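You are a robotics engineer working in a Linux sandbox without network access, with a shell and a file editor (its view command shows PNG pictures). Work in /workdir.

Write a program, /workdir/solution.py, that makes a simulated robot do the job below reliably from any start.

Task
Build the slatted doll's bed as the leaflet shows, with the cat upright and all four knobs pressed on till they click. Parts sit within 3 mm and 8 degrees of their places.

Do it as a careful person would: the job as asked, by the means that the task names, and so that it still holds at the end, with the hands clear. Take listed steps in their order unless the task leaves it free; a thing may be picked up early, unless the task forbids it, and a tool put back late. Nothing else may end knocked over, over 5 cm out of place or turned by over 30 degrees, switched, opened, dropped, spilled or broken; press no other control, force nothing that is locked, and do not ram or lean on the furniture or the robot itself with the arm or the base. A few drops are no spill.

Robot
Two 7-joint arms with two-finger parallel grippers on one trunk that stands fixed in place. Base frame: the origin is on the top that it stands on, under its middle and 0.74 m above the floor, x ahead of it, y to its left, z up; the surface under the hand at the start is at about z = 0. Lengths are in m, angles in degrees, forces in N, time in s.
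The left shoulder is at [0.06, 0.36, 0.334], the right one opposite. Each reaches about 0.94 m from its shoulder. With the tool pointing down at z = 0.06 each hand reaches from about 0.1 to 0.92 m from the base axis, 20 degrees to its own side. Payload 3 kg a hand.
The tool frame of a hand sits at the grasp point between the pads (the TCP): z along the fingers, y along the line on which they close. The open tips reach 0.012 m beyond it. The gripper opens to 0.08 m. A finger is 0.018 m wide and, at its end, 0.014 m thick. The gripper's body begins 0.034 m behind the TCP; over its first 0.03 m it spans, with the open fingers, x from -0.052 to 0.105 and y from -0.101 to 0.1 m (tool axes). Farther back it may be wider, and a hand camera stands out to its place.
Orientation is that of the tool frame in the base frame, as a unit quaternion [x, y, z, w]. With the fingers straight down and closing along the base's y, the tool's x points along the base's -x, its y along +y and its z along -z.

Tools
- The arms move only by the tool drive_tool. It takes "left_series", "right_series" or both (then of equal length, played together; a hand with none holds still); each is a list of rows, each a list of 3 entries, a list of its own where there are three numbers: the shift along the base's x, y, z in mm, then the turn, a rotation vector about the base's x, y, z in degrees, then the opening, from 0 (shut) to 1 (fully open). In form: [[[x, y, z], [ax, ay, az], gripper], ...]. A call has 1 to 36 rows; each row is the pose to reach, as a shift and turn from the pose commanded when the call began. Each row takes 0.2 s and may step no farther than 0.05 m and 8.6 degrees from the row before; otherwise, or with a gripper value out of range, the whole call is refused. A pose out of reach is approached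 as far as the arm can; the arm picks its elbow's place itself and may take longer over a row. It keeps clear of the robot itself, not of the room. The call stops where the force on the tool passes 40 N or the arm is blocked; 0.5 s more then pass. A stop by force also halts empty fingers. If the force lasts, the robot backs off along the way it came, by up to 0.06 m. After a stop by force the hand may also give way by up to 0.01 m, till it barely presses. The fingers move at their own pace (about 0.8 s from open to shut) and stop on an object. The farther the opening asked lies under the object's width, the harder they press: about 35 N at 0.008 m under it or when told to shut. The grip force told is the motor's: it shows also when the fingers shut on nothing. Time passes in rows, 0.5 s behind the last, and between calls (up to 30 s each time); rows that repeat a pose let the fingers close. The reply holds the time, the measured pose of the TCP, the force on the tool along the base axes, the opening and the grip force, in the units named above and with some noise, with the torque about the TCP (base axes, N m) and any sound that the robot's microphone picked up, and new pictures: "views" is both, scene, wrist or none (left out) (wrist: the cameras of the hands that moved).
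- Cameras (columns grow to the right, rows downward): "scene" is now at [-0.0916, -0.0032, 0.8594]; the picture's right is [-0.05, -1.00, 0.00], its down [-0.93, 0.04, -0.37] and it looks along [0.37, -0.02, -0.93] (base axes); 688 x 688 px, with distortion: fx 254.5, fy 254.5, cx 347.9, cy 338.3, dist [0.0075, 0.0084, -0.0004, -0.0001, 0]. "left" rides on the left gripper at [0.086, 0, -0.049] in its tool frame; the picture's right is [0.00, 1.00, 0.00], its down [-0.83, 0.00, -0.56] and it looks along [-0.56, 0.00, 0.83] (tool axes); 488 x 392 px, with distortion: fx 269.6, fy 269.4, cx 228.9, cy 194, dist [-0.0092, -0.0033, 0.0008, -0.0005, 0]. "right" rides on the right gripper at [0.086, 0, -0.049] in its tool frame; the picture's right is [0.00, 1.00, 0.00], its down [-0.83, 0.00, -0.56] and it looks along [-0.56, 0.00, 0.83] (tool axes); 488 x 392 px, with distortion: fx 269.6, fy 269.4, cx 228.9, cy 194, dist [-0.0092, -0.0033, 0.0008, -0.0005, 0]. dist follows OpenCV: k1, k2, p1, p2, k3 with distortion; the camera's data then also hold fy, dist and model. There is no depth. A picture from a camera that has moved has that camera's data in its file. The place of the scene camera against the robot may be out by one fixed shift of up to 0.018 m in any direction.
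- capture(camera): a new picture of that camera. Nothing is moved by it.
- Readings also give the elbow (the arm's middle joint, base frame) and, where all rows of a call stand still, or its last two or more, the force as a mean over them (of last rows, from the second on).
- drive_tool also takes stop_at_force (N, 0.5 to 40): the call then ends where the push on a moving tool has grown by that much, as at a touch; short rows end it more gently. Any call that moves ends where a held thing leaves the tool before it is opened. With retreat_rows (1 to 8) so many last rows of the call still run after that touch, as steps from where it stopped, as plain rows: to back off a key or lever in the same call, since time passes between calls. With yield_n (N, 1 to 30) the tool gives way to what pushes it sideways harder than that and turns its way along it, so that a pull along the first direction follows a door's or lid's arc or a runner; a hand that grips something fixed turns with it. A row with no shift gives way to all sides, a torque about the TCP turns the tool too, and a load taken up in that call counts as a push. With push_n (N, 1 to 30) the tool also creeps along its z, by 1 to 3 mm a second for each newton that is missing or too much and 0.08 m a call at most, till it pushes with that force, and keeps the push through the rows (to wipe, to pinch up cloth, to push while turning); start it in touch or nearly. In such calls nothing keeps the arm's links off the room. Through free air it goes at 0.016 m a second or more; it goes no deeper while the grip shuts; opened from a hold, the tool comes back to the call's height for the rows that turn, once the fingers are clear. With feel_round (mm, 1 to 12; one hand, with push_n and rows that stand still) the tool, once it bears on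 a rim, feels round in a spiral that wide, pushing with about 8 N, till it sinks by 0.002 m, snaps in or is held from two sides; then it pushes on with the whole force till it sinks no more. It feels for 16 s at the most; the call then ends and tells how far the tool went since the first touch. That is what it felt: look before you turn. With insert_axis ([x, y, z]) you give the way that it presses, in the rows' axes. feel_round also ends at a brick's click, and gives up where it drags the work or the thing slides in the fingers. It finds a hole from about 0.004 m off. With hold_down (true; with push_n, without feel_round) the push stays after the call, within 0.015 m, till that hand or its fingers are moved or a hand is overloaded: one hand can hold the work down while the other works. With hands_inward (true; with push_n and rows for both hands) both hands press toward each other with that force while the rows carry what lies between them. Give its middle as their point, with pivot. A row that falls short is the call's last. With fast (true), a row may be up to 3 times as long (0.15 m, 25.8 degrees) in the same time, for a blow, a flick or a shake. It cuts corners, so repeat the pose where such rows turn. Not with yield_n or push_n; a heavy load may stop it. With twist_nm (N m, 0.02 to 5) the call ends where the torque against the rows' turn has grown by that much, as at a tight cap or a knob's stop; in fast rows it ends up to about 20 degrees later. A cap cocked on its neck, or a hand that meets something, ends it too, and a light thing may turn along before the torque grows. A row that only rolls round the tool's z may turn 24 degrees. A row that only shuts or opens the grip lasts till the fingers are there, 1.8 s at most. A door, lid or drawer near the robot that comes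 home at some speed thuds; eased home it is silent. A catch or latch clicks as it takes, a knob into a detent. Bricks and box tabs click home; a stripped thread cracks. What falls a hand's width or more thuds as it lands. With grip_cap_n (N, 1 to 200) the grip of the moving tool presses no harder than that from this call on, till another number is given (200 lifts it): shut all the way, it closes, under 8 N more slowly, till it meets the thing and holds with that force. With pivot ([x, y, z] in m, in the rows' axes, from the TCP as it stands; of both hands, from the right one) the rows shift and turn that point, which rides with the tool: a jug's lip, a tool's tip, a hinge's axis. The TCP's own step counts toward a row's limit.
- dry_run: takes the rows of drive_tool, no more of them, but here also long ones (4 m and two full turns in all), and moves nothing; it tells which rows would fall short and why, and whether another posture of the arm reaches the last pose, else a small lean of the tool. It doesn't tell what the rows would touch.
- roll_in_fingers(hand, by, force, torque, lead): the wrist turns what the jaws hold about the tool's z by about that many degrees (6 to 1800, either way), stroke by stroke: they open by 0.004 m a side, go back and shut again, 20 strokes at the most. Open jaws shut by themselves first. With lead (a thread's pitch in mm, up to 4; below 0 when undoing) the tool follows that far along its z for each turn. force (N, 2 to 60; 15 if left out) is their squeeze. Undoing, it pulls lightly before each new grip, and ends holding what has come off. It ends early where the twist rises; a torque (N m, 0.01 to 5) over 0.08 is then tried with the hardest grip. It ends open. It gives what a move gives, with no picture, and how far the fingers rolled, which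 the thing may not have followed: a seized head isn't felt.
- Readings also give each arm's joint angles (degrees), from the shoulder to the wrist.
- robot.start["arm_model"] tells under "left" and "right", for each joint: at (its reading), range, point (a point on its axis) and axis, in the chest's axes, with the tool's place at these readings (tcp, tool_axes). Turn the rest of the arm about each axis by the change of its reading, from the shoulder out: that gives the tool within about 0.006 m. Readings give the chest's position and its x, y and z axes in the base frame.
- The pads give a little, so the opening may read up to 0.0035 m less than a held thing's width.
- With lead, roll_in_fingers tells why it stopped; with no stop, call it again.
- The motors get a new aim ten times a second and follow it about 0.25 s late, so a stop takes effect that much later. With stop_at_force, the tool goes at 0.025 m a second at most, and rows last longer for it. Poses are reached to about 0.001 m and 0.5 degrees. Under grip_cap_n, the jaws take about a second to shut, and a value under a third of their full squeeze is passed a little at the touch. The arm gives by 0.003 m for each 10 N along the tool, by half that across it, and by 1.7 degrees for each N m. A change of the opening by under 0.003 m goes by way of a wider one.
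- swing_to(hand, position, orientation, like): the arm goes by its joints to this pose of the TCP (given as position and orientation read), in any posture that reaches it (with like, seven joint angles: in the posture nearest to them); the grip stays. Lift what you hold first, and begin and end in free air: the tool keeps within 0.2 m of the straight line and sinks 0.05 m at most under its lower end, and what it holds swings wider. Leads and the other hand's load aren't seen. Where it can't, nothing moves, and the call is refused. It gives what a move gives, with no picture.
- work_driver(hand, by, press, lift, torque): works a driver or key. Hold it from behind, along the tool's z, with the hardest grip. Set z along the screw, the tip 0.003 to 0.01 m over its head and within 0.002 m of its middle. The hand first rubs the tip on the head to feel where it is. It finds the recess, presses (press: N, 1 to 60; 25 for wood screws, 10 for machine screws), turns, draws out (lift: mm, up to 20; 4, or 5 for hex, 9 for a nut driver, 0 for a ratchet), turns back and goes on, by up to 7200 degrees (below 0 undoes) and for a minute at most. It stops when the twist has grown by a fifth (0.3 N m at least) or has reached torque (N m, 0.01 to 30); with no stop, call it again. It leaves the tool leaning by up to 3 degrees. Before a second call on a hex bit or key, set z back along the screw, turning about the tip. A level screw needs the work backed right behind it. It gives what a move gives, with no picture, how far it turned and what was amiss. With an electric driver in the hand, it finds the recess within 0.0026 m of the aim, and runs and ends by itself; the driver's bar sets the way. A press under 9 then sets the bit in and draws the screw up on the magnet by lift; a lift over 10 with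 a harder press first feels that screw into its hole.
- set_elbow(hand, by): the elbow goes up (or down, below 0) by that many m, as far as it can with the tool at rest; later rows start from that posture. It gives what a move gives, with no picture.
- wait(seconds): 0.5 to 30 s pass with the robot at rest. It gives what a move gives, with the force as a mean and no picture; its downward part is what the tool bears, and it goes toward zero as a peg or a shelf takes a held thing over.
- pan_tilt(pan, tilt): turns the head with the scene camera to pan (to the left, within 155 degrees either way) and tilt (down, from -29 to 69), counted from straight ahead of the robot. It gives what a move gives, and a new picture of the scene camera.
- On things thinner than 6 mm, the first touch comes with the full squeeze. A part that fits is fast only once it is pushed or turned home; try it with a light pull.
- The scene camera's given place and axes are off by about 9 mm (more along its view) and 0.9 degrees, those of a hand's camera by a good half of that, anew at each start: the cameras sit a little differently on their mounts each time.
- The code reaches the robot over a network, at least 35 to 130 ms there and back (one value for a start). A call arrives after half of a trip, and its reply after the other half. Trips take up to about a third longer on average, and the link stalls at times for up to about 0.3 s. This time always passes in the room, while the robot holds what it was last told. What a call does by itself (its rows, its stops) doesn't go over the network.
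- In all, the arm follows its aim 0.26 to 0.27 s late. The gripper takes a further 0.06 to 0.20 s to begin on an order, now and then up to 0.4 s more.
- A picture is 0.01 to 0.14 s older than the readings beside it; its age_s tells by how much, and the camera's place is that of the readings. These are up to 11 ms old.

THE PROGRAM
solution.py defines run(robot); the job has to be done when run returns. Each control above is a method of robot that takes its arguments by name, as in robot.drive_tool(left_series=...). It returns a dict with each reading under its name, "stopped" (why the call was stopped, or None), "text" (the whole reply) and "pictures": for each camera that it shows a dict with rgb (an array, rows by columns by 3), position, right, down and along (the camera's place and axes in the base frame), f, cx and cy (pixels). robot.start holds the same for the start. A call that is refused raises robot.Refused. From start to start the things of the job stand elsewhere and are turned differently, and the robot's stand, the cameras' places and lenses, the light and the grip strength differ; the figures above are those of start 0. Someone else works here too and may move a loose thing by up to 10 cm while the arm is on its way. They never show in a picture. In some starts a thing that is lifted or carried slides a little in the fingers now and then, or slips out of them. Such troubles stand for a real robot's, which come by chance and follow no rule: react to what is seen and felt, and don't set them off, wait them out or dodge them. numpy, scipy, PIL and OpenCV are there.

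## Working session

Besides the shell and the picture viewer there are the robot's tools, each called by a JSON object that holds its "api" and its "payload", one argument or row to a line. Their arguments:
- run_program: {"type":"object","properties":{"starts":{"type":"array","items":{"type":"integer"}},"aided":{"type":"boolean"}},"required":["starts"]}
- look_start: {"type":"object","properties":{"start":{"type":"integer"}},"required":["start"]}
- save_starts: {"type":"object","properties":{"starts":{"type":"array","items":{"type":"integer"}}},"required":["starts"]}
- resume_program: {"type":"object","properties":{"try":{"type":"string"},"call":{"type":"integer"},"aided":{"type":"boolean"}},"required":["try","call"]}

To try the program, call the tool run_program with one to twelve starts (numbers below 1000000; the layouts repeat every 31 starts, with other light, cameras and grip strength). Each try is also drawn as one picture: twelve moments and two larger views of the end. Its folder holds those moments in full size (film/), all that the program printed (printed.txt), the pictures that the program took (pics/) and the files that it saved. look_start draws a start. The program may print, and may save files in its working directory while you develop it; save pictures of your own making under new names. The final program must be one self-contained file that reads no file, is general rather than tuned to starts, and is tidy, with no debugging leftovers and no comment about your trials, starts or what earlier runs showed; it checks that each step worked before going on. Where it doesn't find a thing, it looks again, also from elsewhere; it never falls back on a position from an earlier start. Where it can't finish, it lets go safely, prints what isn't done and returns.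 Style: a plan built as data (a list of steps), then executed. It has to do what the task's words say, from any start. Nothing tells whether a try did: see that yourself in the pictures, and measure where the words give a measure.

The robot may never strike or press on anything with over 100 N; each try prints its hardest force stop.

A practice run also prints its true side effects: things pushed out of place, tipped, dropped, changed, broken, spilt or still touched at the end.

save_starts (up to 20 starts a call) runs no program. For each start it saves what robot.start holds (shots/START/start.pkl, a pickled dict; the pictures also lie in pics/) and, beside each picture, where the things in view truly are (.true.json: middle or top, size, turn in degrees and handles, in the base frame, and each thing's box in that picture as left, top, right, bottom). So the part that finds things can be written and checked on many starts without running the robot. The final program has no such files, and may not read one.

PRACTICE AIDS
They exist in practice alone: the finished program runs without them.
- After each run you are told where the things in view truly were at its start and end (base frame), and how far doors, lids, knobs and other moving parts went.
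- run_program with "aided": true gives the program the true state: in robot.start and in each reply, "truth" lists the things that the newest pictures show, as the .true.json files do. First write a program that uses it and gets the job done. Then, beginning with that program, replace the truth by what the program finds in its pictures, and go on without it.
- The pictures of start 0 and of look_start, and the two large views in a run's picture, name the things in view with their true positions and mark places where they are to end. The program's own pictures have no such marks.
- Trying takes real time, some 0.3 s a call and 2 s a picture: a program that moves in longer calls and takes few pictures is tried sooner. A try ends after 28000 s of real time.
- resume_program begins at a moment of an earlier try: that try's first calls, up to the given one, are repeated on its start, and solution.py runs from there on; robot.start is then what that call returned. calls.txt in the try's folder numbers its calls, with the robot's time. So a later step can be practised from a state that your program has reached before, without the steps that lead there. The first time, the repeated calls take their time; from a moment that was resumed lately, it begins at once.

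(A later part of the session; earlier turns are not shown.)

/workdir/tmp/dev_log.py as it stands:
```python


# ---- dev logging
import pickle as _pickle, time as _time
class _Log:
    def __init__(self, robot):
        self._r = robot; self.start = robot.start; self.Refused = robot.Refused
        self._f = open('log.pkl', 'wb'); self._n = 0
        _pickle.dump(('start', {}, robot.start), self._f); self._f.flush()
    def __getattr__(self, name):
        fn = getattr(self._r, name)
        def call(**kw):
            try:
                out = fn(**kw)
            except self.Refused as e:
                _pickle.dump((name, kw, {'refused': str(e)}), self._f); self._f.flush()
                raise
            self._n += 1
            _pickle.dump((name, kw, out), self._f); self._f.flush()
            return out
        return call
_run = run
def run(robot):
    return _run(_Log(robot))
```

View /workdir/tmp/a.png

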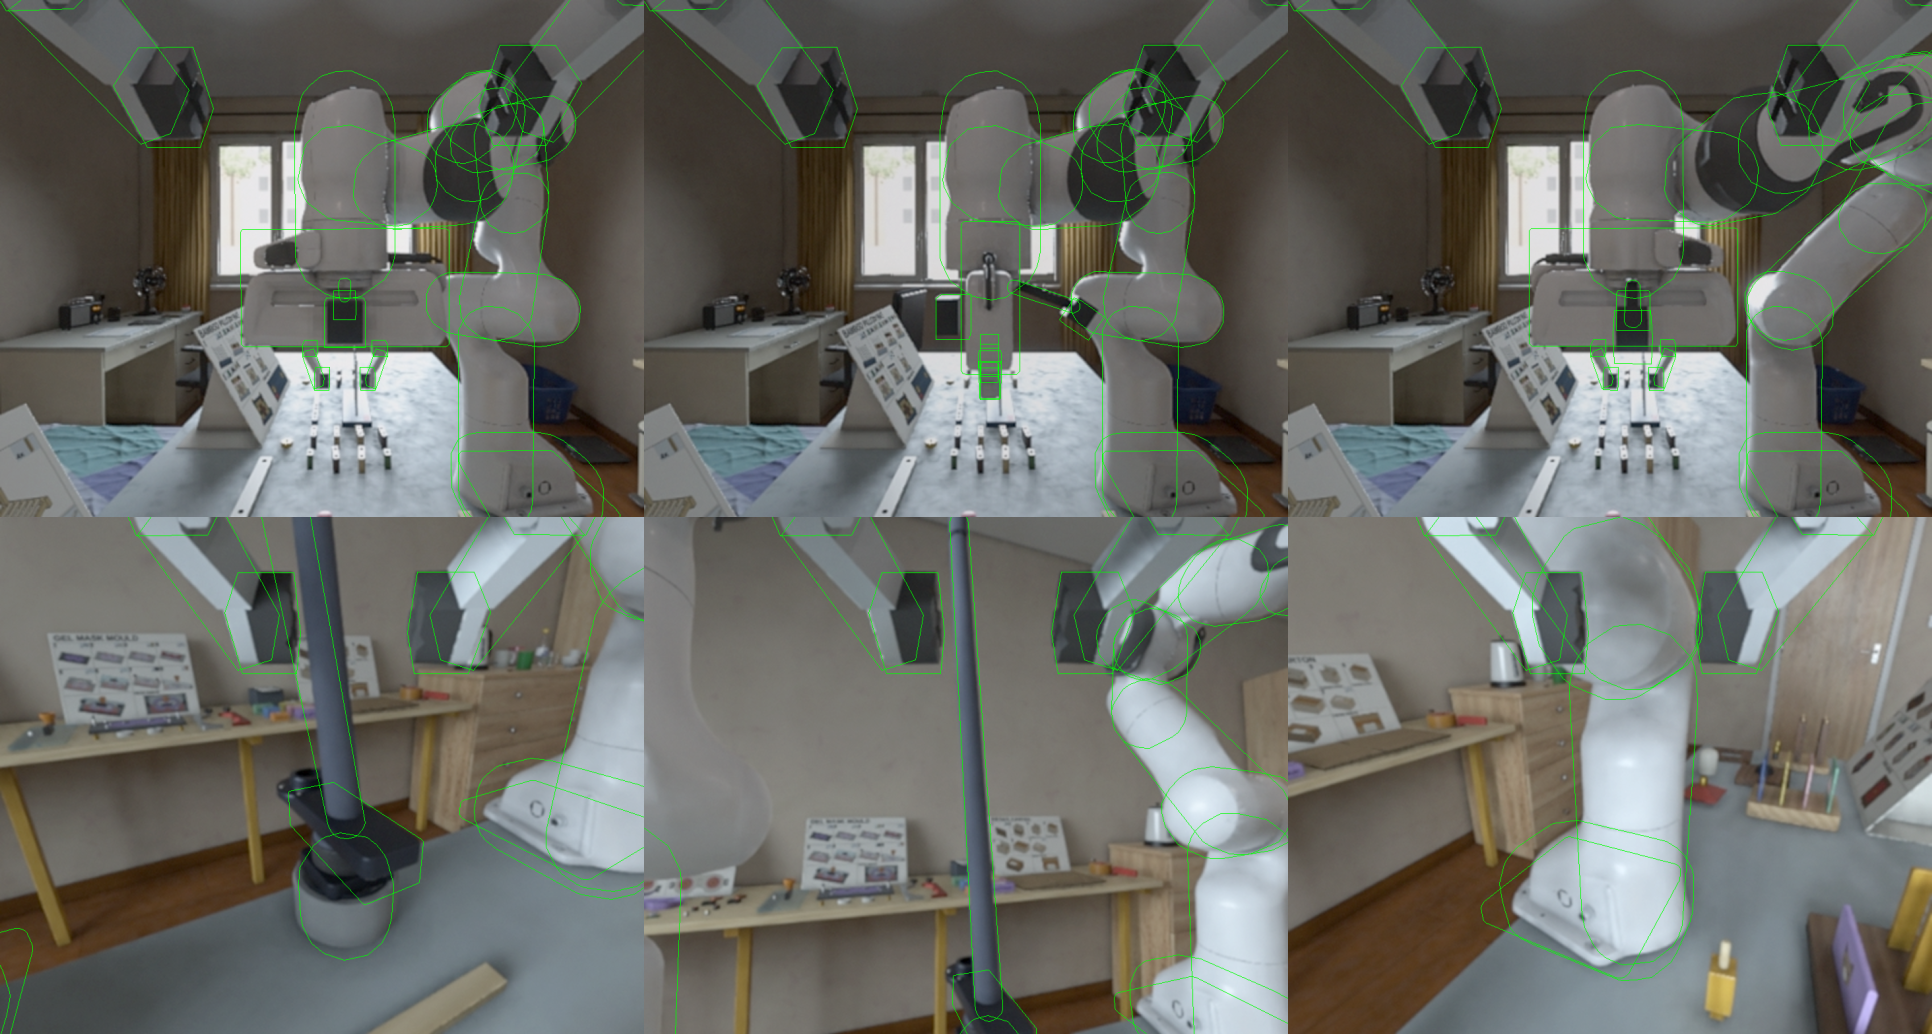

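```bash
cd /workdir && ls -la . src tmp && cat build.sh && wc -l src/*.py
```

```text
.:
total 72
drwxr-xr-x  9 agent agent  4096 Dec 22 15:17 .
drwxr-xr-x 22 root  root   4096 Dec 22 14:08 ..
-rwxr-xr-x  1 agent agent   186 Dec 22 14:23 build.sh
drwxr-xr-x  2 agent agent  4096 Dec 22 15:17 old
drwxr-xr-x  2 agent agent  4096 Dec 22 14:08 pics
drwxr-xr-x 18 agent agent  4096 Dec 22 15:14 runs
drwxr-xr-x 33 agent agent  4096 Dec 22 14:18 shots
-rw-r--r--  1 agent agent 27398 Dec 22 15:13 solution.py
drwxr-xr-x  2 agent agent  4096 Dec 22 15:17 src
drwxr-xr-x  3 agent agent  4096 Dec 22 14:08 start0
drwxr-xr-x  2 agent agent  4096 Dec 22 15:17 tmp

src:
total 40
drwxr-xr-x 2 agent agent 4096 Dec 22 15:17 .
drwxr-xr-x 9 agent agent 4096 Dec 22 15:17 ..
-rw-r--r-- 1 agent agent 2425 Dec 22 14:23 a_head.py
-rw-r--r-- 1 agent agent 3667 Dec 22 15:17 b_kin.py
-rw-r--r-- 1 agent agent 6074 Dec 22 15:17 c_boxes.py
-rw-r--r-- 1 agent agent 6139 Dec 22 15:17 d_shape.py
-rw-r--r-- 1 agent agent 6436 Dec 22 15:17 e_view.py

tmp:
total 12632
drwxr-xr-x 2 agent agent    4096 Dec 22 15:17 .
drwxr-xr-x 9 agent agent    4096 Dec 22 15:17 ..
-rw-r--r-- 1 agent agent 2592874 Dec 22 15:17 a.png
-rw-r--r-- 1 agent agent  981868 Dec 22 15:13 b.png
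-rw-r--r-- 1 agent agent    3070 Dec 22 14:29 ba0.py
-rw-r--r-- 1 agent agent    4392 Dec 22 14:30 ba1.py
-rw-r--r-- 1 agent agent     803 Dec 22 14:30 ba2.py
-rw-r--r-- 1 agent agent     695 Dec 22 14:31 ba3.py
-rw-r--r-- 1 agent agent     793 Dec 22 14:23 dev_log.py
-rw-r--r-- 1 agent agent    4781 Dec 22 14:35 dims.py
-rw-r--r-- 1 agent agent    1298 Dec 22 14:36 dims2.py
-rw-r--r-- 1 agent agent    1343 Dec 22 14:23 e1.py
-rw-r--r-- 1 agent agent    1179 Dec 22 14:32 e2.py
-rw-r--r-- 1 agent agent    1502 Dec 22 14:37 e3.py
-rw-r--r-- 1 agent agent    1536 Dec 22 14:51 e4.py
-rw-r--r-- 1 agent agent    1283 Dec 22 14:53 e5.py
-rw-r--r-- 1 agent agent    1143 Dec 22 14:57 e6.py
-rw-r--r-- 1 agent agent    1190 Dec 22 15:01 e7.py
-rw-r--r-- 1 agent agent     841 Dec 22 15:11 e8.py
-rw-r--r-- 1 agent agent     407 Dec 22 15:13 e9.py
-rw-r--r-- 1 agent agent    6928 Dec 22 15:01 exp_base.py
-rw-r--r-- 1 agent agent    1120 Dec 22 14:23 k1.py
-rw-r--r-- 1 agent agent     493 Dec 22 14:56 k2.py
-rw-r--r-- 1 agent agent     822 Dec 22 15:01 k3.py
-rw-r--r-- 1 agent agent    1679 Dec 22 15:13 k4.py
-rw-r--r-- 1 agent agent    1050 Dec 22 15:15 k5.py
-rw-r--r-- 1 agent agent    1211 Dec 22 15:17 k6.py
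-rw-r--r-- 1 agent agent     371 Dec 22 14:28 lg.py
-rw-r--r-- 1 agent agent     576 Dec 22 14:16 ls.py
-rw-r--r-- 1 agent agent     467 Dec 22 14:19 ls2.py
-rw-r--r-- 1 agent agent     678 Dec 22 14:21 mont.py
-rw-r--r-- 1 agent agent 3569164 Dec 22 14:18 o0.png
-rw-r--r-- 1 agent agent 3585252 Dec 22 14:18 o1.png
-rw-r--r-- 1 agent agent 2045579 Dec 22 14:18 o2.png
-rw-r--r-- 1 agent agent    1024 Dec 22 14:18 ortho.py
-rw-r--r-- 1 agent agent    1616 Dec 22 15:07 state7.pkl
-rw-r--r-- 1 agent agent    2439 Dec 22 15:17 vis.py
-rw-r--r-- 1 agent agent     264 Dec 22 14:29 x0.npy
#!/bin/bash
# usage: build.sh exp FILE | dev | final
cd /workdir
case $1 in
 exp) cat src/[a-y]_*.py tmp/exp_base.py $2 tmp/dev_log.py 2>/dev/null | grep -v '^XXXX' > solution.py;;
esac
   88 src/a_head.py
   73 src/b_kin.py
  131 src/c_boxes.py
  139 src/d_shape.py
  120 src/e_view.py
  551 total
```

```bash
cd /workdir && cat src/a_head.py src/b_kin.py src/c_boxes.py
```

```text
"""Builds the slatted doll's bed with two arms, guided by the hand cameras and the force readings."""
import itertools

import cv2
import numpy as np
from scipy import ndimage
from scipy.optimize import least_squares
from scipy.spatial.transform import Rotation

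HANDS = ("left", "right")
OTHER = {"left": "right", "right": "left"}
MM = 0.001


class Trouble(Exception):
    """A step did not go as planned."""


# ---------------------------------------------------------------- poses (4 x 4 matrices)

def pose(position=(0, 0, 0), axes=np.eye(3)):
    out = np.eye(4)
    out[:3, :3], out[:3, 3] = axes, position
    return out


def shift(x=0.0, y=0.0, z=0.0):
    return pose((x, y, z))


def axes_about(axis, radians):
    """Rotation matrices about axis 0, 1 or 2, for one angle or an array of them."""
    radians = np.asarray(radians, float)
    i, j = (axis + 1) % 3, (axis + 2) % 3
    out = np.zeros(radians.shape + (3, 3))
    out[..., axis, axis] = 1
    out[..., i, i] = out[..., j, j] = np.cos(radians)
    out[..., j, i] = np.sin(radians)
    out[..., i, j] = -out[..., j, i]
    return out


def turn(axis, degrees):
    return pose(axes=axes_about("xyz".index(axis), np.radians(degrees)))


def twist(values):
    """The pose for a shift (m) and a rotation vector (radians)."""
    return pose(values[:3], cv2.Rodrigues(np.array(values[3:6], float))[0])


def inverse(a):
    return pose(-a[:3, :3].T @ a[:3, 3], a[:3, :3].T)


def apply(a, points):
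    return np.asarray(points, float) @ a[:3, :3].T + a[:3, 3]


def unit(vectors):
    vectors = np.asarray(vectors, float)
    return vectors / np.maximum(np.linalg.norm(vectors, axis=-1, keepdims=True), 1e-12)


def difference(a, b):
    """The shift (m) and the rotation vector (degrees), in base axes, that take pose a to pose b."""
    return b[:3, 3] - a[:3, 3], Rotation.from_matrix(b[:3, :3] @ a[:3, :3].T).as_rotvec(degrees=True)


def apart(a, b):
    """Distance (m) and angle (degrees) between two poses."""
    return tuple(float(np.linalg.norm(v)) for v in difference(a, b))


def between(a, b, share):
    step, spin = difference(a, b)
    return pose(a[:3, 3] + share * step, Rotation.from_rotvec(share * spin, degrees=True).as_matrix() @ a[:3, :3])


def yaw_of(a):
    return float(np.degrees(np.arctan2(a[1, 0], a[0, 0])))


def wrap(degrees, period=360.0):
    return (degrees + period / 2) % period - period / 2


DOWN = turn("y", 180)


# ---------------------------------------------------------------- the arms' geometry

SIDE = {"left": -1.0, "right": 1.0}
SHOULDER = {"left": np.array([0.06, 0.36, 0.334]), "right": np.array([0.06, -0.36, 0.334])}
UPPER_ARM = np.array([0.0825, 0, 0.316])
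FOREARM = np.array([-0.0825, 0, 0.384])
WRIST_TO_TOOL = np.array([-0.088, 0, 0.207])
JOINT_LOW = np.array([-164.0, -99, -164, 6, -164, -33, -209])
JOINT_HIGH = np.array([164.0, 99, 164, 174, 164, 179, 119])
JOINT_COMFORT = np.array([20.0, 20, 20, 10, 20, 15, 20])


def link_poses(hand, joints):
    """For rows of joint angles in degrees, the pose of the link after each joint; the last is the tool's."""
    q = np.radians(np.atleast_2d(joints))
    links, axes, point = np.tile(np.eye(4), (len(q), 7, 1, 1)), np.eye(3), SHOULDER[hand]
    for k, offset in enumerate((None, None, None, UPPER_ARM, FOREARM, None, WRIST_TO_TOOL)):
        point = point if offset is None else point + axes @ offset
        axes = axes @ (axes_about(1, q[:, k]) if k % 2 else axes_about(2, SIDE[hand] * q[:, k]))
        links[:, k, :3, :3], links[:, k, :3, 3] = axes, point
    return links


def tool_pose(hand, joints):
    return link_poses(hand, joints)[0, 6]


def postures(hand, tool, step=4.0):
    """Rows of joint angles, within the joints' ranges, that put the tool at this pose."""
    side = SIDE[hand]
    q7 = np.radians(np.arange(JOINT_LOW[6] + 1, JOINT_HIGH[6], step))
    hand_axes = tool[:3, :3] @ axes_about(2, -side * q7)
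    reach = tool[:3, 3] - hand_axes @ WRIST_TO_TOOL - SHOULDER[hand]
    upper, fore = np.linalg.norm(UPPER_ARM), np.linalg.norm(FOREARM)
    cosine = ((reach ** 2).sum(1) - upper ** 2 - fore ** 2) / (2 * upper * fore)
    q4 = np.arctan2(*UPPER_ARM[::2]) - np.arctan2(*FOREARM[::2]) + np.arccos(np.clip(cosine, -1, 1))
    in_forearm = axes_about(1, -q4) @ UPPER_ARM + FOREARM
    in_hand = np.einsum("nji,nj->ni", hand_axes, reach)
    sine = -in_hand[:, 1] / np.where(np.abs(in_forearm[:, 0]) < 1e-9, 1e-9, in_forearm[:, 0])
    keep = (np.abs(cosine) < 1) & (np.abs(sine) <= 1)
    q7, q4, hand_axes, in_forearm, in_hand, sine = (
        np.concatenate([v[keep]] * 2) for v in (q7, q4, hand_axes, in_forearm, in_hand, sine))
    q5 = np.arcsin(sine)
    q5[len(q5) // 2:] = np.pi - q5[len(q5) // 2:]
    q6 = np.arctan2(in_forearm[:, 0] * np.cos(q5), in_forearm[:, 2]) - np.arctan2(in_hand[:, 0], in_hand[:, 2])
    arm = hand_axes @ axes_about(1, -q6) @ axes_about(2, -q5) @ axes_about(1, -q4)
    rows = []
    for lean in (1, -1):
        q1 = np.arctan2(lean * arm[:, 1, 2], lean * arm[:, 0, 2])
        q2 = lean * np.arccos(np.clip(arm[:, 2, 2], -1, 1))
        q3 = np.arctan2(lean * arm[:, 2, 1], -lean * arm[:, 2, 0])
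        rows.append(np.degrees(np.stack([side * q1, q2, side * q3, q4, side * q5, q6, q7], 1)))
    rows = np.concatenate(rows)
    middle = (JOINT_LOW + JOINT_HIGH) / 2
    rows = wrap(rows - middle) + middle
    return rows[((rows > JOINT_LOW) & (rows < JOINT_HIGH)).all(1)]


def strain(joints):
    """How awkward postures are: near the joints' ends, twisted, or with the wrist nearly straight."""
    room = np.minimum(joints - JOINT_LOW, JOINT_HIGH - joints)
    return ((np.maximum(0, 1 - room / JOINT_COMFORT) ** 2).sum(-1) * 8 + (joints[..., 2] / 45) ** 2
            + (joints[..., 4] / 110) ** 2 + np.maximum(0, 1 - joints[..., 3] / 50) * 4)


def nearest_posture(hand, tool, joints):
    """The posture for this pose that the arm would come to from these joint angles, or None."""
    rows = postures(hand, tool, 2.0)
    if not len(rows):
        return None
    return rows[((((rows - joints) / 25) ** 2).sum(1) + strain(rows)).argmin()]


# ---------------------------------------------------------------- boxes: what takes up room and hides things

class Boxes:
    """Boxes by pose and half size, each with a rounded skin of its own thickness."""

    def __init__(self, where=(), half=(), skin=0.0):
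        self.where = np.reshape(np.asarray(where, float), (-1, 4, 4))
        self.half = np.reshape(np.asarray(half, float), (-1, 3))
        self.skin = np.zeros(len(self.half)) + skin

    def __len__(self):
        return len(self.half)

    def __getitem__(self, index):
        return Boxes(self.where[index], self.half[index], self.skin[index])

    def __add__(self, other):
        return Boxes(np.concatenate([self.where, other.where]), np.concatenate([self.half, other.half]),
                     np.concatenate([self.skin, other.skin]))

    def grown(self, by):
        return Boxes(self.where, self.half, self.skin + by)

    def moved(self, poses):
        """The boxes at one pose, or at each of several in turn."""
        poses = np.reshape(poses, (-1, 1, 4, 4))
        return Boxes(poses @ self.where, np.tile(self.half, (len(poses), 1)), np.tile(self.skin, len(poses)))


def joined(boxes):
    return sum(boxes, Boxes())


def box(low, high, skin=0.0):
    """A box between two corners, in mm."""
    corners = np.array([low, high]) * MM
    return Boxes(shift(*corners.mean(0)), np.abs(corners[1] - corners[0]) / 2, skin * MM)


def rod(start, end, radius):
    """A rod with round ends between two points, in mm."""
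    start, end = np.array(start) * MM, np.array(end) * MM
    axes = Rotation.align_vectors([end - start], [(0, 0, 1)])[0].as_matrix()
    return Boxes(pose((start + end) / 2, axes), (0, 0, np.linalg.norm(end - start) / 2), radius * MM)


def nearest_within(where, half, points):
    own = np.einsum("...ji,...j->...i", where[..., :3, :3], points - where[..., :3, 3])
    return where[..., :3, 3] + np.einsum("...ij,...j->...i", where[..., :3, :3], np.clip(own, -half, half))


def gaps(one, two, far=0.03):
    """For each of the first boxes, the room between it and the second ones: below 0 where they meet."""
    out = np.full(len(one), far)
    if not len(one) or not len(two):
        return out
    middles = one.where[:, :3, 3]
    own = (middles - two.where[:, None, :3, 3]) @ two.where[:, :3, :3]
    rough = np.linalg.norm(np.maximum(np.abs(own) - two.half[:, None], 0), axis=2) - two.skin[:, None]
    j, i = np.nonzero(rough - np.linalg.norm(one.half, axis=1) - one.skin < far)
    a, b = one[i], two[j]
    on_b = b.where[:, :3, 3]
    for _ in range(3):
        on_a = nearest_within(a.where, a.half, on_b)
        on_b = nearest_within(b.where, b.half, on_a)
    axes_a, axes_b = a.where[:, :3, :3].transpose(0, 2, 1), b.where[:, :3, :3].transpose(0, 2, 1)
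    crossed = np.cross(axes_a[:, :, None], axes_b[:, None]).reshape(-1, 9, 3)
    ways = np.concatenate([axes_a, axes_b, crossed, (on_b - on_a)[:, None]], 1)
    lengths = np.linalg.norm(ways, axis=2)
    room = (np.abs(ways @ (b.where[:, :3, 3:] - a.where[:, :3, 3:]))
            - np.abs(ways @ a.where[:, :3, :3]) @ a.half[:, :, None]
            - np.abs(ways @ b.where[:, :3, :3]) @ b.half[:, :, None])[..., 0]
    room = np.where(lengths > 1e-6, room / np.maximum(lengths, 1e-6), -1).max(1)
    np.minimum.at(out, i, room - a.skin - b.skin)
    return out


def hidden(points, eye, boxes, slack=0.0):
    """Which of the points lie behind one of the boxes, seen from the eye."""
    out = np.zeros(len(points), bool)
    rays = points - eye
    lengths = np.linalg.norm(rays, axis=1)
    short = 1 - (max(slack, 0) * 2 + 0.5 * MM) / lengths
    half = boxes.half + boxes.skin[:, None] + slack
    towards, sizes = boxes.where[:, :3, 3] - eye, np.linalg.norm(half, axis=1)
    along = towards @ (rays / lengths[:, None]).T
    aside = (towards ** 2).sum(1)[:, None] - along ** 2
    j, i = np.nonzero((aside < sizes[:, None] ** 2) & (along > -sizes[:, None]) & (along < lengths + sizes[:, None]))
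    axes = boxes.where[:, :3, :3]
    start, way = -np.einsum("bji,bj->bi", axes, towards)[j], np.einsum("bji,bj->bi", axes[j], rays[i])
    way[np.abs(way) < 1e-9] = 1e-9
    one, two = (-half[j] - start) / way, (half[j] - start) / way
    enter, leave = np.minimum(one, two).max(1), np.maximum(one, two).min(1)
    out[i[(enter < leave) & (enter > 0) & (enter < short[i])]] = True
    return out


# ---------------------------------------------------------------- the robot's body

MOUNT = shift(0.086, 0, -0.049) @ turn("y", -34.2) @ turn("z", 90)
TABLE = box((-400, -2000, -300), (1200, 2000, 0))
MAST = box((-70, -25, 70), (70, 25, 106), 2) + rod((0, 0, 0), (0, 0, 35), 46) + rod((0, 0, 100), (-160, 0, 850), 17)
PEDESTAL = (box((-154, -85, 0), (25, 85, 12), 10) + box((-110, -25, 0), (10, 25, 25), 60)
            + rod((0, 0, 0), (0, 0, 270), 64))
PEDESTALS = joined(PEDESTAL.moved(shift(*SHOULDER[hand][:2])) for hand in HANDS)
LINKS = {0: rod((0, -70, 0), (0, 70, 0), 62),
         2: rod((0, 0, 0), (0, 0, 220), 62) + rod((0, 0, 220), (82, 0, 316), 62),
         3: rod((0, -55, 0), (0, 55, 0), 58) + rod((0, 0, 0), (-82, 0, 100), 62),
         4: (rod((0, 0, -280), (0, 0, -220), 60) + rod((0, 50, -200), (0, 85, -30), 42)
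             + rod((0, 0, 0), (0, 80, 0), 52)),
         5: rod((0, 0, 0), (-88, 0, 0), 48)}
WRIST = rod((0, 0, -130), (0, 0, -255), 47)
PALM = (box((-18, -97, -145), (18, 97, -38), 4) + box((-52, -18, -82), (-20, 18, -42))
        + box((-14, -14, -27), (14, 14, 1)).moved(MOUNT) + rod((25, 0, -92), (85, 0, -72), 7))
FINGER = (box((-9, 0, -5.5), (9, 14.5, 12)) + box((-10.5, 13, -34), (10.5, 26.5, -22))
          + box((-10, -10, -36), (10, 0, -2)).moved(shift(0, 0.0145, 0.012) @ turn("x", 19.4)))


def finger_boxes(opening):
    return FINGER.moved([shift(y=opening / 2), turn("z", 180) @ shift(y=opening / 2)])


def hand_boxes(opening):
    return finger_boxes(opening) + PALM + WRIST.grown(0.004)


def arm_boxes(hand, joints, links=tuple(LINKS)):
    poses = link_poses(hand, joints)
    return joined(LINKS[k].moved(poses[:, k]) for k in links)
```

```bash
cd /workdir && cat src/d_shape.py src/e_view.py
```

```text
# ---------------------------------------------------------------- shapes (given in mm, kept in m)

CORNERS = np.array(list(itertools.product((-1.0, 1.0), repeat=3)))


class Shape:
    """Convex pieces that give outlines, lines that show on faces, and boxes that take up room."""

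    def __init__(self):
        self.hulls, self.lines, self.boxes, self.cores = [], [], Boxes(), Boxes()

    def room(self, low, high):
        self.boxes, self.cores = self.boxes + box(low, high), self.cores + box(low, high)
        return self

    def block(self, low, high, bevel=0.0):
        self.room(low, high)
        middle, half = self.boxes.where[-1, :3, 3], self.boxes.half[-1]
        inner = half - bevel * MM
        fan = unit([d for d in itertools.product((0, 1), repeat=3) if any(d)]) * bevel * MM
        self.hulls.append(middle + (CORNERS[:, None] * (inner + fan)).reshape(-1, 3))
        for k, s, t in itertools.product(range(3), (-1, 1), (-1, 1)):
            along, first, second = np.roll(np.eye(3), -k, 0) * [[1], [s], [t]]
            centre = middle + (first + second) * (inner + 0.707 * bevel * MM)
            self.lines.append((centre - along * inner, centre + along * inner, first, second))
        return self

    def lathe(self, profile):
        """A convex solid about z, given as (radius, height) pairs."""
        radius, height = np.array(profile, float).T
        widest = radius.max()
        self.room((-widest, -widest, height.min()), (widest, widest, height.max()))
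        self.cores.half[-1] *= 0.65
        self.hulls.append(np.concatenate([circle(0, 0, z, r) for r, z in profile]) * MM)
        return self

    def line(self, points, face, closed=False):
        points = np.array(points, float) * MM
        for a, b in zip(points, np.roll(points, -1, 0) if closed else points[1:]):
            self.lines.append((a, b, np.array(face, float), np.array(face, float)))
        return self

    def edges(self, eye, focal, spacing=3.0):
        """Points and directions along the edges that show from this eye, some pixels apart."""
        starts, ends = [np.zeros((0, 3))], [np.zeros((0, 3))]
        if self.lines:
            a, b, first, second = (np.array(v) for v in zip(*self.lines))
            to_eye = unit(eye - (a + b) / 2)
            shows = np.minimum((to_eye * first).sum(1), (to_eye * second).sum(1)) > 0.12
            starts.append(a[shows])
            ends.append(b[shows])
        for hull in self.hulls:
            ahead = unit(hull.mean(0) - eye)
            across = unit(np.cross(ahead, np.eye(3)[np.abs(ahead).argmin()]))
            seen = (hull - eye) @ np.array([across, np.cross(ahead, across), ahead]).T
            flat = seen[:, :2] / np.maximum(seen[:, 2:], 0.005) * 1000
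            order = cv2.convexHull(flat.astype(np.float32), returnPoints=False)[:, 0]
            starts.append(hull[order])
            ends.append(hull[np.roll(order, -1)])
        a, b = np.concatenate(starts), np.concatenate(ends)
        pixels = focal * np.linalg.norm(unit(b - eye) - unit(a - eye), axis=1)
        total = np.concatenate([[0], np.cumsum(pixels)])
        marks = np.arange(spacing / 2, total[-1], spacing)
        index = np.searchsorted(total, marks) - 1
        share = (marks - total[index]) / pixels[index]
        return a[index] + share[:, None] * (b - a)[index], unit(b - a)[index]


def circle(x, y, z, radius, count=24):
    angles = np.linspace(0, 2 * np.pi, count, endpoint=False)
    return np.stack([x + radius * np.cos(angles), y + radius * np.sin(angles), np.full(count, float(z))], 1)


def rectangle(x, y, z, half_x, half_y):
    return [(x + a * half_x, y + b * half_y, z) for a, b in ((-1, -1), (1, -1), (1, 1), (-1, 1))]


UP = (0, 0, 1)
FRAME_TOP = 50.0
POST_X, POST_Y = 117.0, 72.0
LATH_XS = (-80.0, -40.0, 0.0, 40.0, 80.0)
SLAT_YS = (-40.5, -13.5, 13.5, 40.5)


def frame_shape():
    """The bed frame on the table: x runs from the head to the foot."""
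    shape, z = Shape(), FRAME_TOP
    for s, t in itertools.product((-1, 1), repeat=2):
        x, y = s * POST_X, t * POST_Y
        shape.room((x - 13, y - 13, 0), (x + 13, y + 13, z)).line(rectangle(x, y, z, 6.5, 6.5), UP, True)
        shape.line([(x + 13 * s, y - 13 * t, z), (x + 13 * s, y + 13 * t, z), (x - 13 * s, y + 13 * t, z)], UP)
    for s in (-1, 1):
        shape.room((-104, s * POST_Y - 10, 24), (104, s * POST_Y + 10, z))
        shape.room((s * POST_X - 10, -59, 24), (s * POST_X + 10, 59, z))
        shape.line([(-104, s * 82, z), (104, s * 82, z)], UP)
        for x in (107, 127):
            shape.line([(s * x, -59, z), (s * x, 59, z)], UP)
        shape.line([(x + dx, s * y, z) for x in LATH_XS
                    for dx, y in ((-10.5, 62), (-10.5, 74), (10.5, 74), (10.5, 62))], UP)
    for y in SLAT_YS:
        shape.line(rectangle(-POST_X, y, z, 4.5, 10.5), UP, True)
    return shape.line(rectangle(POST_X, 0, z, 3.5, 52.5), UP, True)


def bar_shape(thick, long, high, bevel=1.0):
    return Shape().block((-thick / 2, -long / 2, 0), (thick / 2, long / 2, high), bevel)


def post_shape(shoulder):
    shape = Shape().block((-6, -6, 0), (6, 6, 16), 0.6).block((-11, -11, 15), (11, 11, shoulder), 1.0)
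    return shape.lathe([(4, shoulder - 1), (4, shoulder + 23.6), (2.6, shoulder + 25.6)])


def rail_shape():
    shape = bar_shape(26.3, 176, 16.2, 1.2)
    for y in (-POST_Y, POST_Y):
        shape.line(circle(0, y, 16.2, 4.7), UP, True)
    return shape


def ball_shape():
    angles = np.radians(np.linspace(-45, 89, 10))
    return Shape().lathe([(9.5, 0), (9.5, 12)]).lathe(list(zip(13 * np.cos(angles), 21 + 13 * np.sin(angles))))


def cap_shape():
    return Shape().lathe([(12, 0), (12, 14.2), (7.7, 18.3)])


def holder_shape():
    return Shape().block((-104, -85.6, 0), (97, 85.6, 18), 1.5)


SHAPES = {"frame": frame_shape(), "holder": holder_shape(), "lath": bar_shape(20, 147, 12),
          "slat": bar_shape(8, 20, 108), "panel": bar_shape(6, 104, 68), "tall post": post_shape(100),
          "short post": post_shape(60), "head rail": rail_shape(), "foot rail": rail_shape(),
          "ball knob": ball_shape(), "cap knob": cap_shape()}


# ---------------------------------------------------------------- pictures and fitting shapes to them

TO_LINEAR = ((np.arange(256) / 255) ** 2.2).astype(np.float32)


class View:
    """A picture with its camera. The mount's error is looked up anew, so a later calibration applies."""

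    def __init__(self, name, picture, mount_errors, tool=None, opening=0.08):
        self.name, self.lens, self.mount_errors, self.opening = name, picture, mount_errors, opening
        self.rgb = np.ascontiguousarray(picture["rgb"])
        self.light = TO_LINEAR[self.rgb]
        axes = Rotation.from_matrix(np.array([picture["right"], picture["down"], picture["along"]]).T).as_matrix()
        self.nominal, self.tool = pose(picture["position"], axes), None
        if tool is not None:
            self.tool = pose(tool[:3, 3], axes @ MOUNT[:3, :3].T)
            self.nominal = self.tool @ MOUNT
        self.arm_boxes = Boxes() if tool is None else finger_boxes(opening).moved(self.tool)

    @property
    def camera(self):
        return self.nominal @ twist(self.mount_errors[self.name])

    def project(self, points, camera=None):
        """Pixels of points in the base frame; far outside the picture for points that it can't show."""
        seen = apply(inverse(self.camera if camera is None else camera), points)
        depth = np.maximum(seen[..., 2], 0.005)
        a, b = np.clip(seen[..., 0] / depth, -2, 2), np.clip(seen[..., 1] / depth, -2, 2)
        a = np.where(seen[..., 2] > 0.005, a, 2.0)
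        k1, k2, p1, p2 = self.lens["dist"][:4]
        r2 = a * a + b * b
        bulge = 1 + k1 * r2 + k2 * r2 * r2
        u = self.lens["f"] * (a * bulge + 2 * p1 * a * b + p2 * (r2 + 2 * a * a)) + self.lens["cx"]
        v = self.lens["fy"] * (b * bulge + p1 * (r2 + 2 * b * b) + 2 * p2 * a * b) + self.lens["cy"]
        return np.stack([u, v], -1)

    def inside(self, pixels, border=2):
        height, width = self.rgb.shape[:2]
        return ((pixels >= border) & (pixels < [width - 1 - border, height - 1 - border])).all(-1)


def sample(image, pixels, method=cv2.INTER_LINEAR):
    """The image's values at a two-dimensional array of pixels."""
    pixels = pixels.astype(np.float32)
    return cv2.remap(image, pixels[..., 0], pixels[..., 1], method, borderMode=cv2.BORDER_REPLICATE)


def visible_edges(view, shape, at, blockers, spacing=3.0):
    """Edge points (in the shape's axes) that the view shows, their pixels and their normals in the picture."""
    eye = view.camera[:3, 3]
    own_eye = apply(inverse(at), eye)
    points, tangents = shape.edges(own_eye, view.lens["f"], spacing)
    world = apply(at, points)
    pixels = view.project(world)
    run = view.project(apply(at, points + 1e-4 * tangents)) - pixels
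    keep = view.inside(pixels) & (np.abs(run).max(1) > 0)
    keep[keep] = ~hidden(points[keep], own_eye, shape.cores, -0.4 * MM)
    keep[keep] = ~hidden(world[keep], eye, view.arm_boxes + blockers, 0.7 * MM)
    run = unit(run[keep])
    return points[keep], pixels[keep], np.stack([-run[:, 1], run[:, 0]], 1)


def contrast_across(view, pixels, normals, reach):
    """The change of colour at quarter pixels along each normal, up to reach to both sides."""
    steps = np.arange(-reach - 1.0, reach + 1.01, 0.25)
    lines = pixels[:, None] + steps[None, :, None] * normals[:, None]
    along = normals[:, None, ::-1] * [1, -1]
    profile = sum(sample(view.light, lines + k * along, cv2.INTER_CUBIC) for k in (-1, 0, 1)) / 3
    profile /= np.sqrt(np.maximum(profile.mean(1, keepdims=True), 0) + 0.01)
    return steps[2:-2], np.linalg.norm(profile[:, 4:] - profile[:, :-4], axis=2)


def match_edges(view, pixels, normals, reach):
    """How far along its normal each point's edge is in the picture, and how much that is worth (0 to 1)."""
    steps, change = contrast_across(view, pixels, normals, reach)
    middle = change[:, 2:-2]
    peaks = (middle >= change[:, 1:-3]) & (middle >= change[:, 3:-1])
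    merit = peaks * np.sqrt(middle) * np.exp(-0.7 * (steps[2:-2] / reach) ** 2)
    rows, best = np.arange(len(pixels)), merit.argmax(1) + 2
    before, top, after = change[rows, best - 2], change[rows, best], change[rows, best + 2]
    offset = steps[best] + np.clip(0.25 * (before - after) / np.minimum(before - 2 * top + after, -1e-6), -0.3, 0.3)
    return offset, np.clip((top - 0.015) / 0.06, 0, 1) * (merit.max(1) > 0)


def fit(model, spread, reaches=(3.0, 2.0, 1.5)):
    """Fits parameters, expected at zero with this spread, to the edges in pictures.

    model(values) lists (view, camera pose, shape, its pose, boxes in the way).
    Returns the values, their covariance and the share of the edges that the pictures bear out.
    """
    spread = np.array(spread, float)
    values, information, agreement = np.zeros(len(spread)), np.eye(len(spread)), 0.0
    for reach in reaches:
        matches = []
        for view, camera, shape, at, blockers in model(values * spread):
            seen_at = view.camera @ inverse(camera) @ at
            points, pixels, normals = visible_edges(view, shape, seen_at, blockers.moved(seen_at @ inverse(at)))
            offset, worth = match_edges(view, pixels, normals, reach) if len(points) else (np.zeros(0),) * 2
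            matches.append((points, pixels + offset[:, None] * normals, normals, worth))
        worth = np.concatenate([m[3] for m in matches])
        if worth.sum() < 6:
            return values * spread, np.diag(spread ** 2), 0.0

        def misses(x):
            return np.concatenate([((view.project(apply(at, points), camera) - aim) * normals).sum(1)
                                   for (view, camera, _, at, _), (points, aim, normals, _) in
                                   zip(model(x * spread), matches)])

        miss = misses(values)
        slopes = np.stack([misses(values + 1e-3 * e) - miss for e in np.eye(len(values))], 1) / 1e-3
        step = np.zeros(len(values))
        for scale in np.geomspace(reach / 2, reach / 5, 6):
            weight = worth / (1 + ((miss + slopes @ step) / scale) ** 2) ** 1.5
            information = (slopes.T * weight) @ slopes + np.eye(len(values))
            step = -np.linalg.solve(information, slopes.T @ (weight * miss) + values)
        values = values + step
        agreement = float((np.sqrt(worth) * (np.abs(miss + slopes @ step) < 0.8)).mean())
    return values * spread, np.linalg.inv(information) * np.outer(spread, spread), agreement
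```

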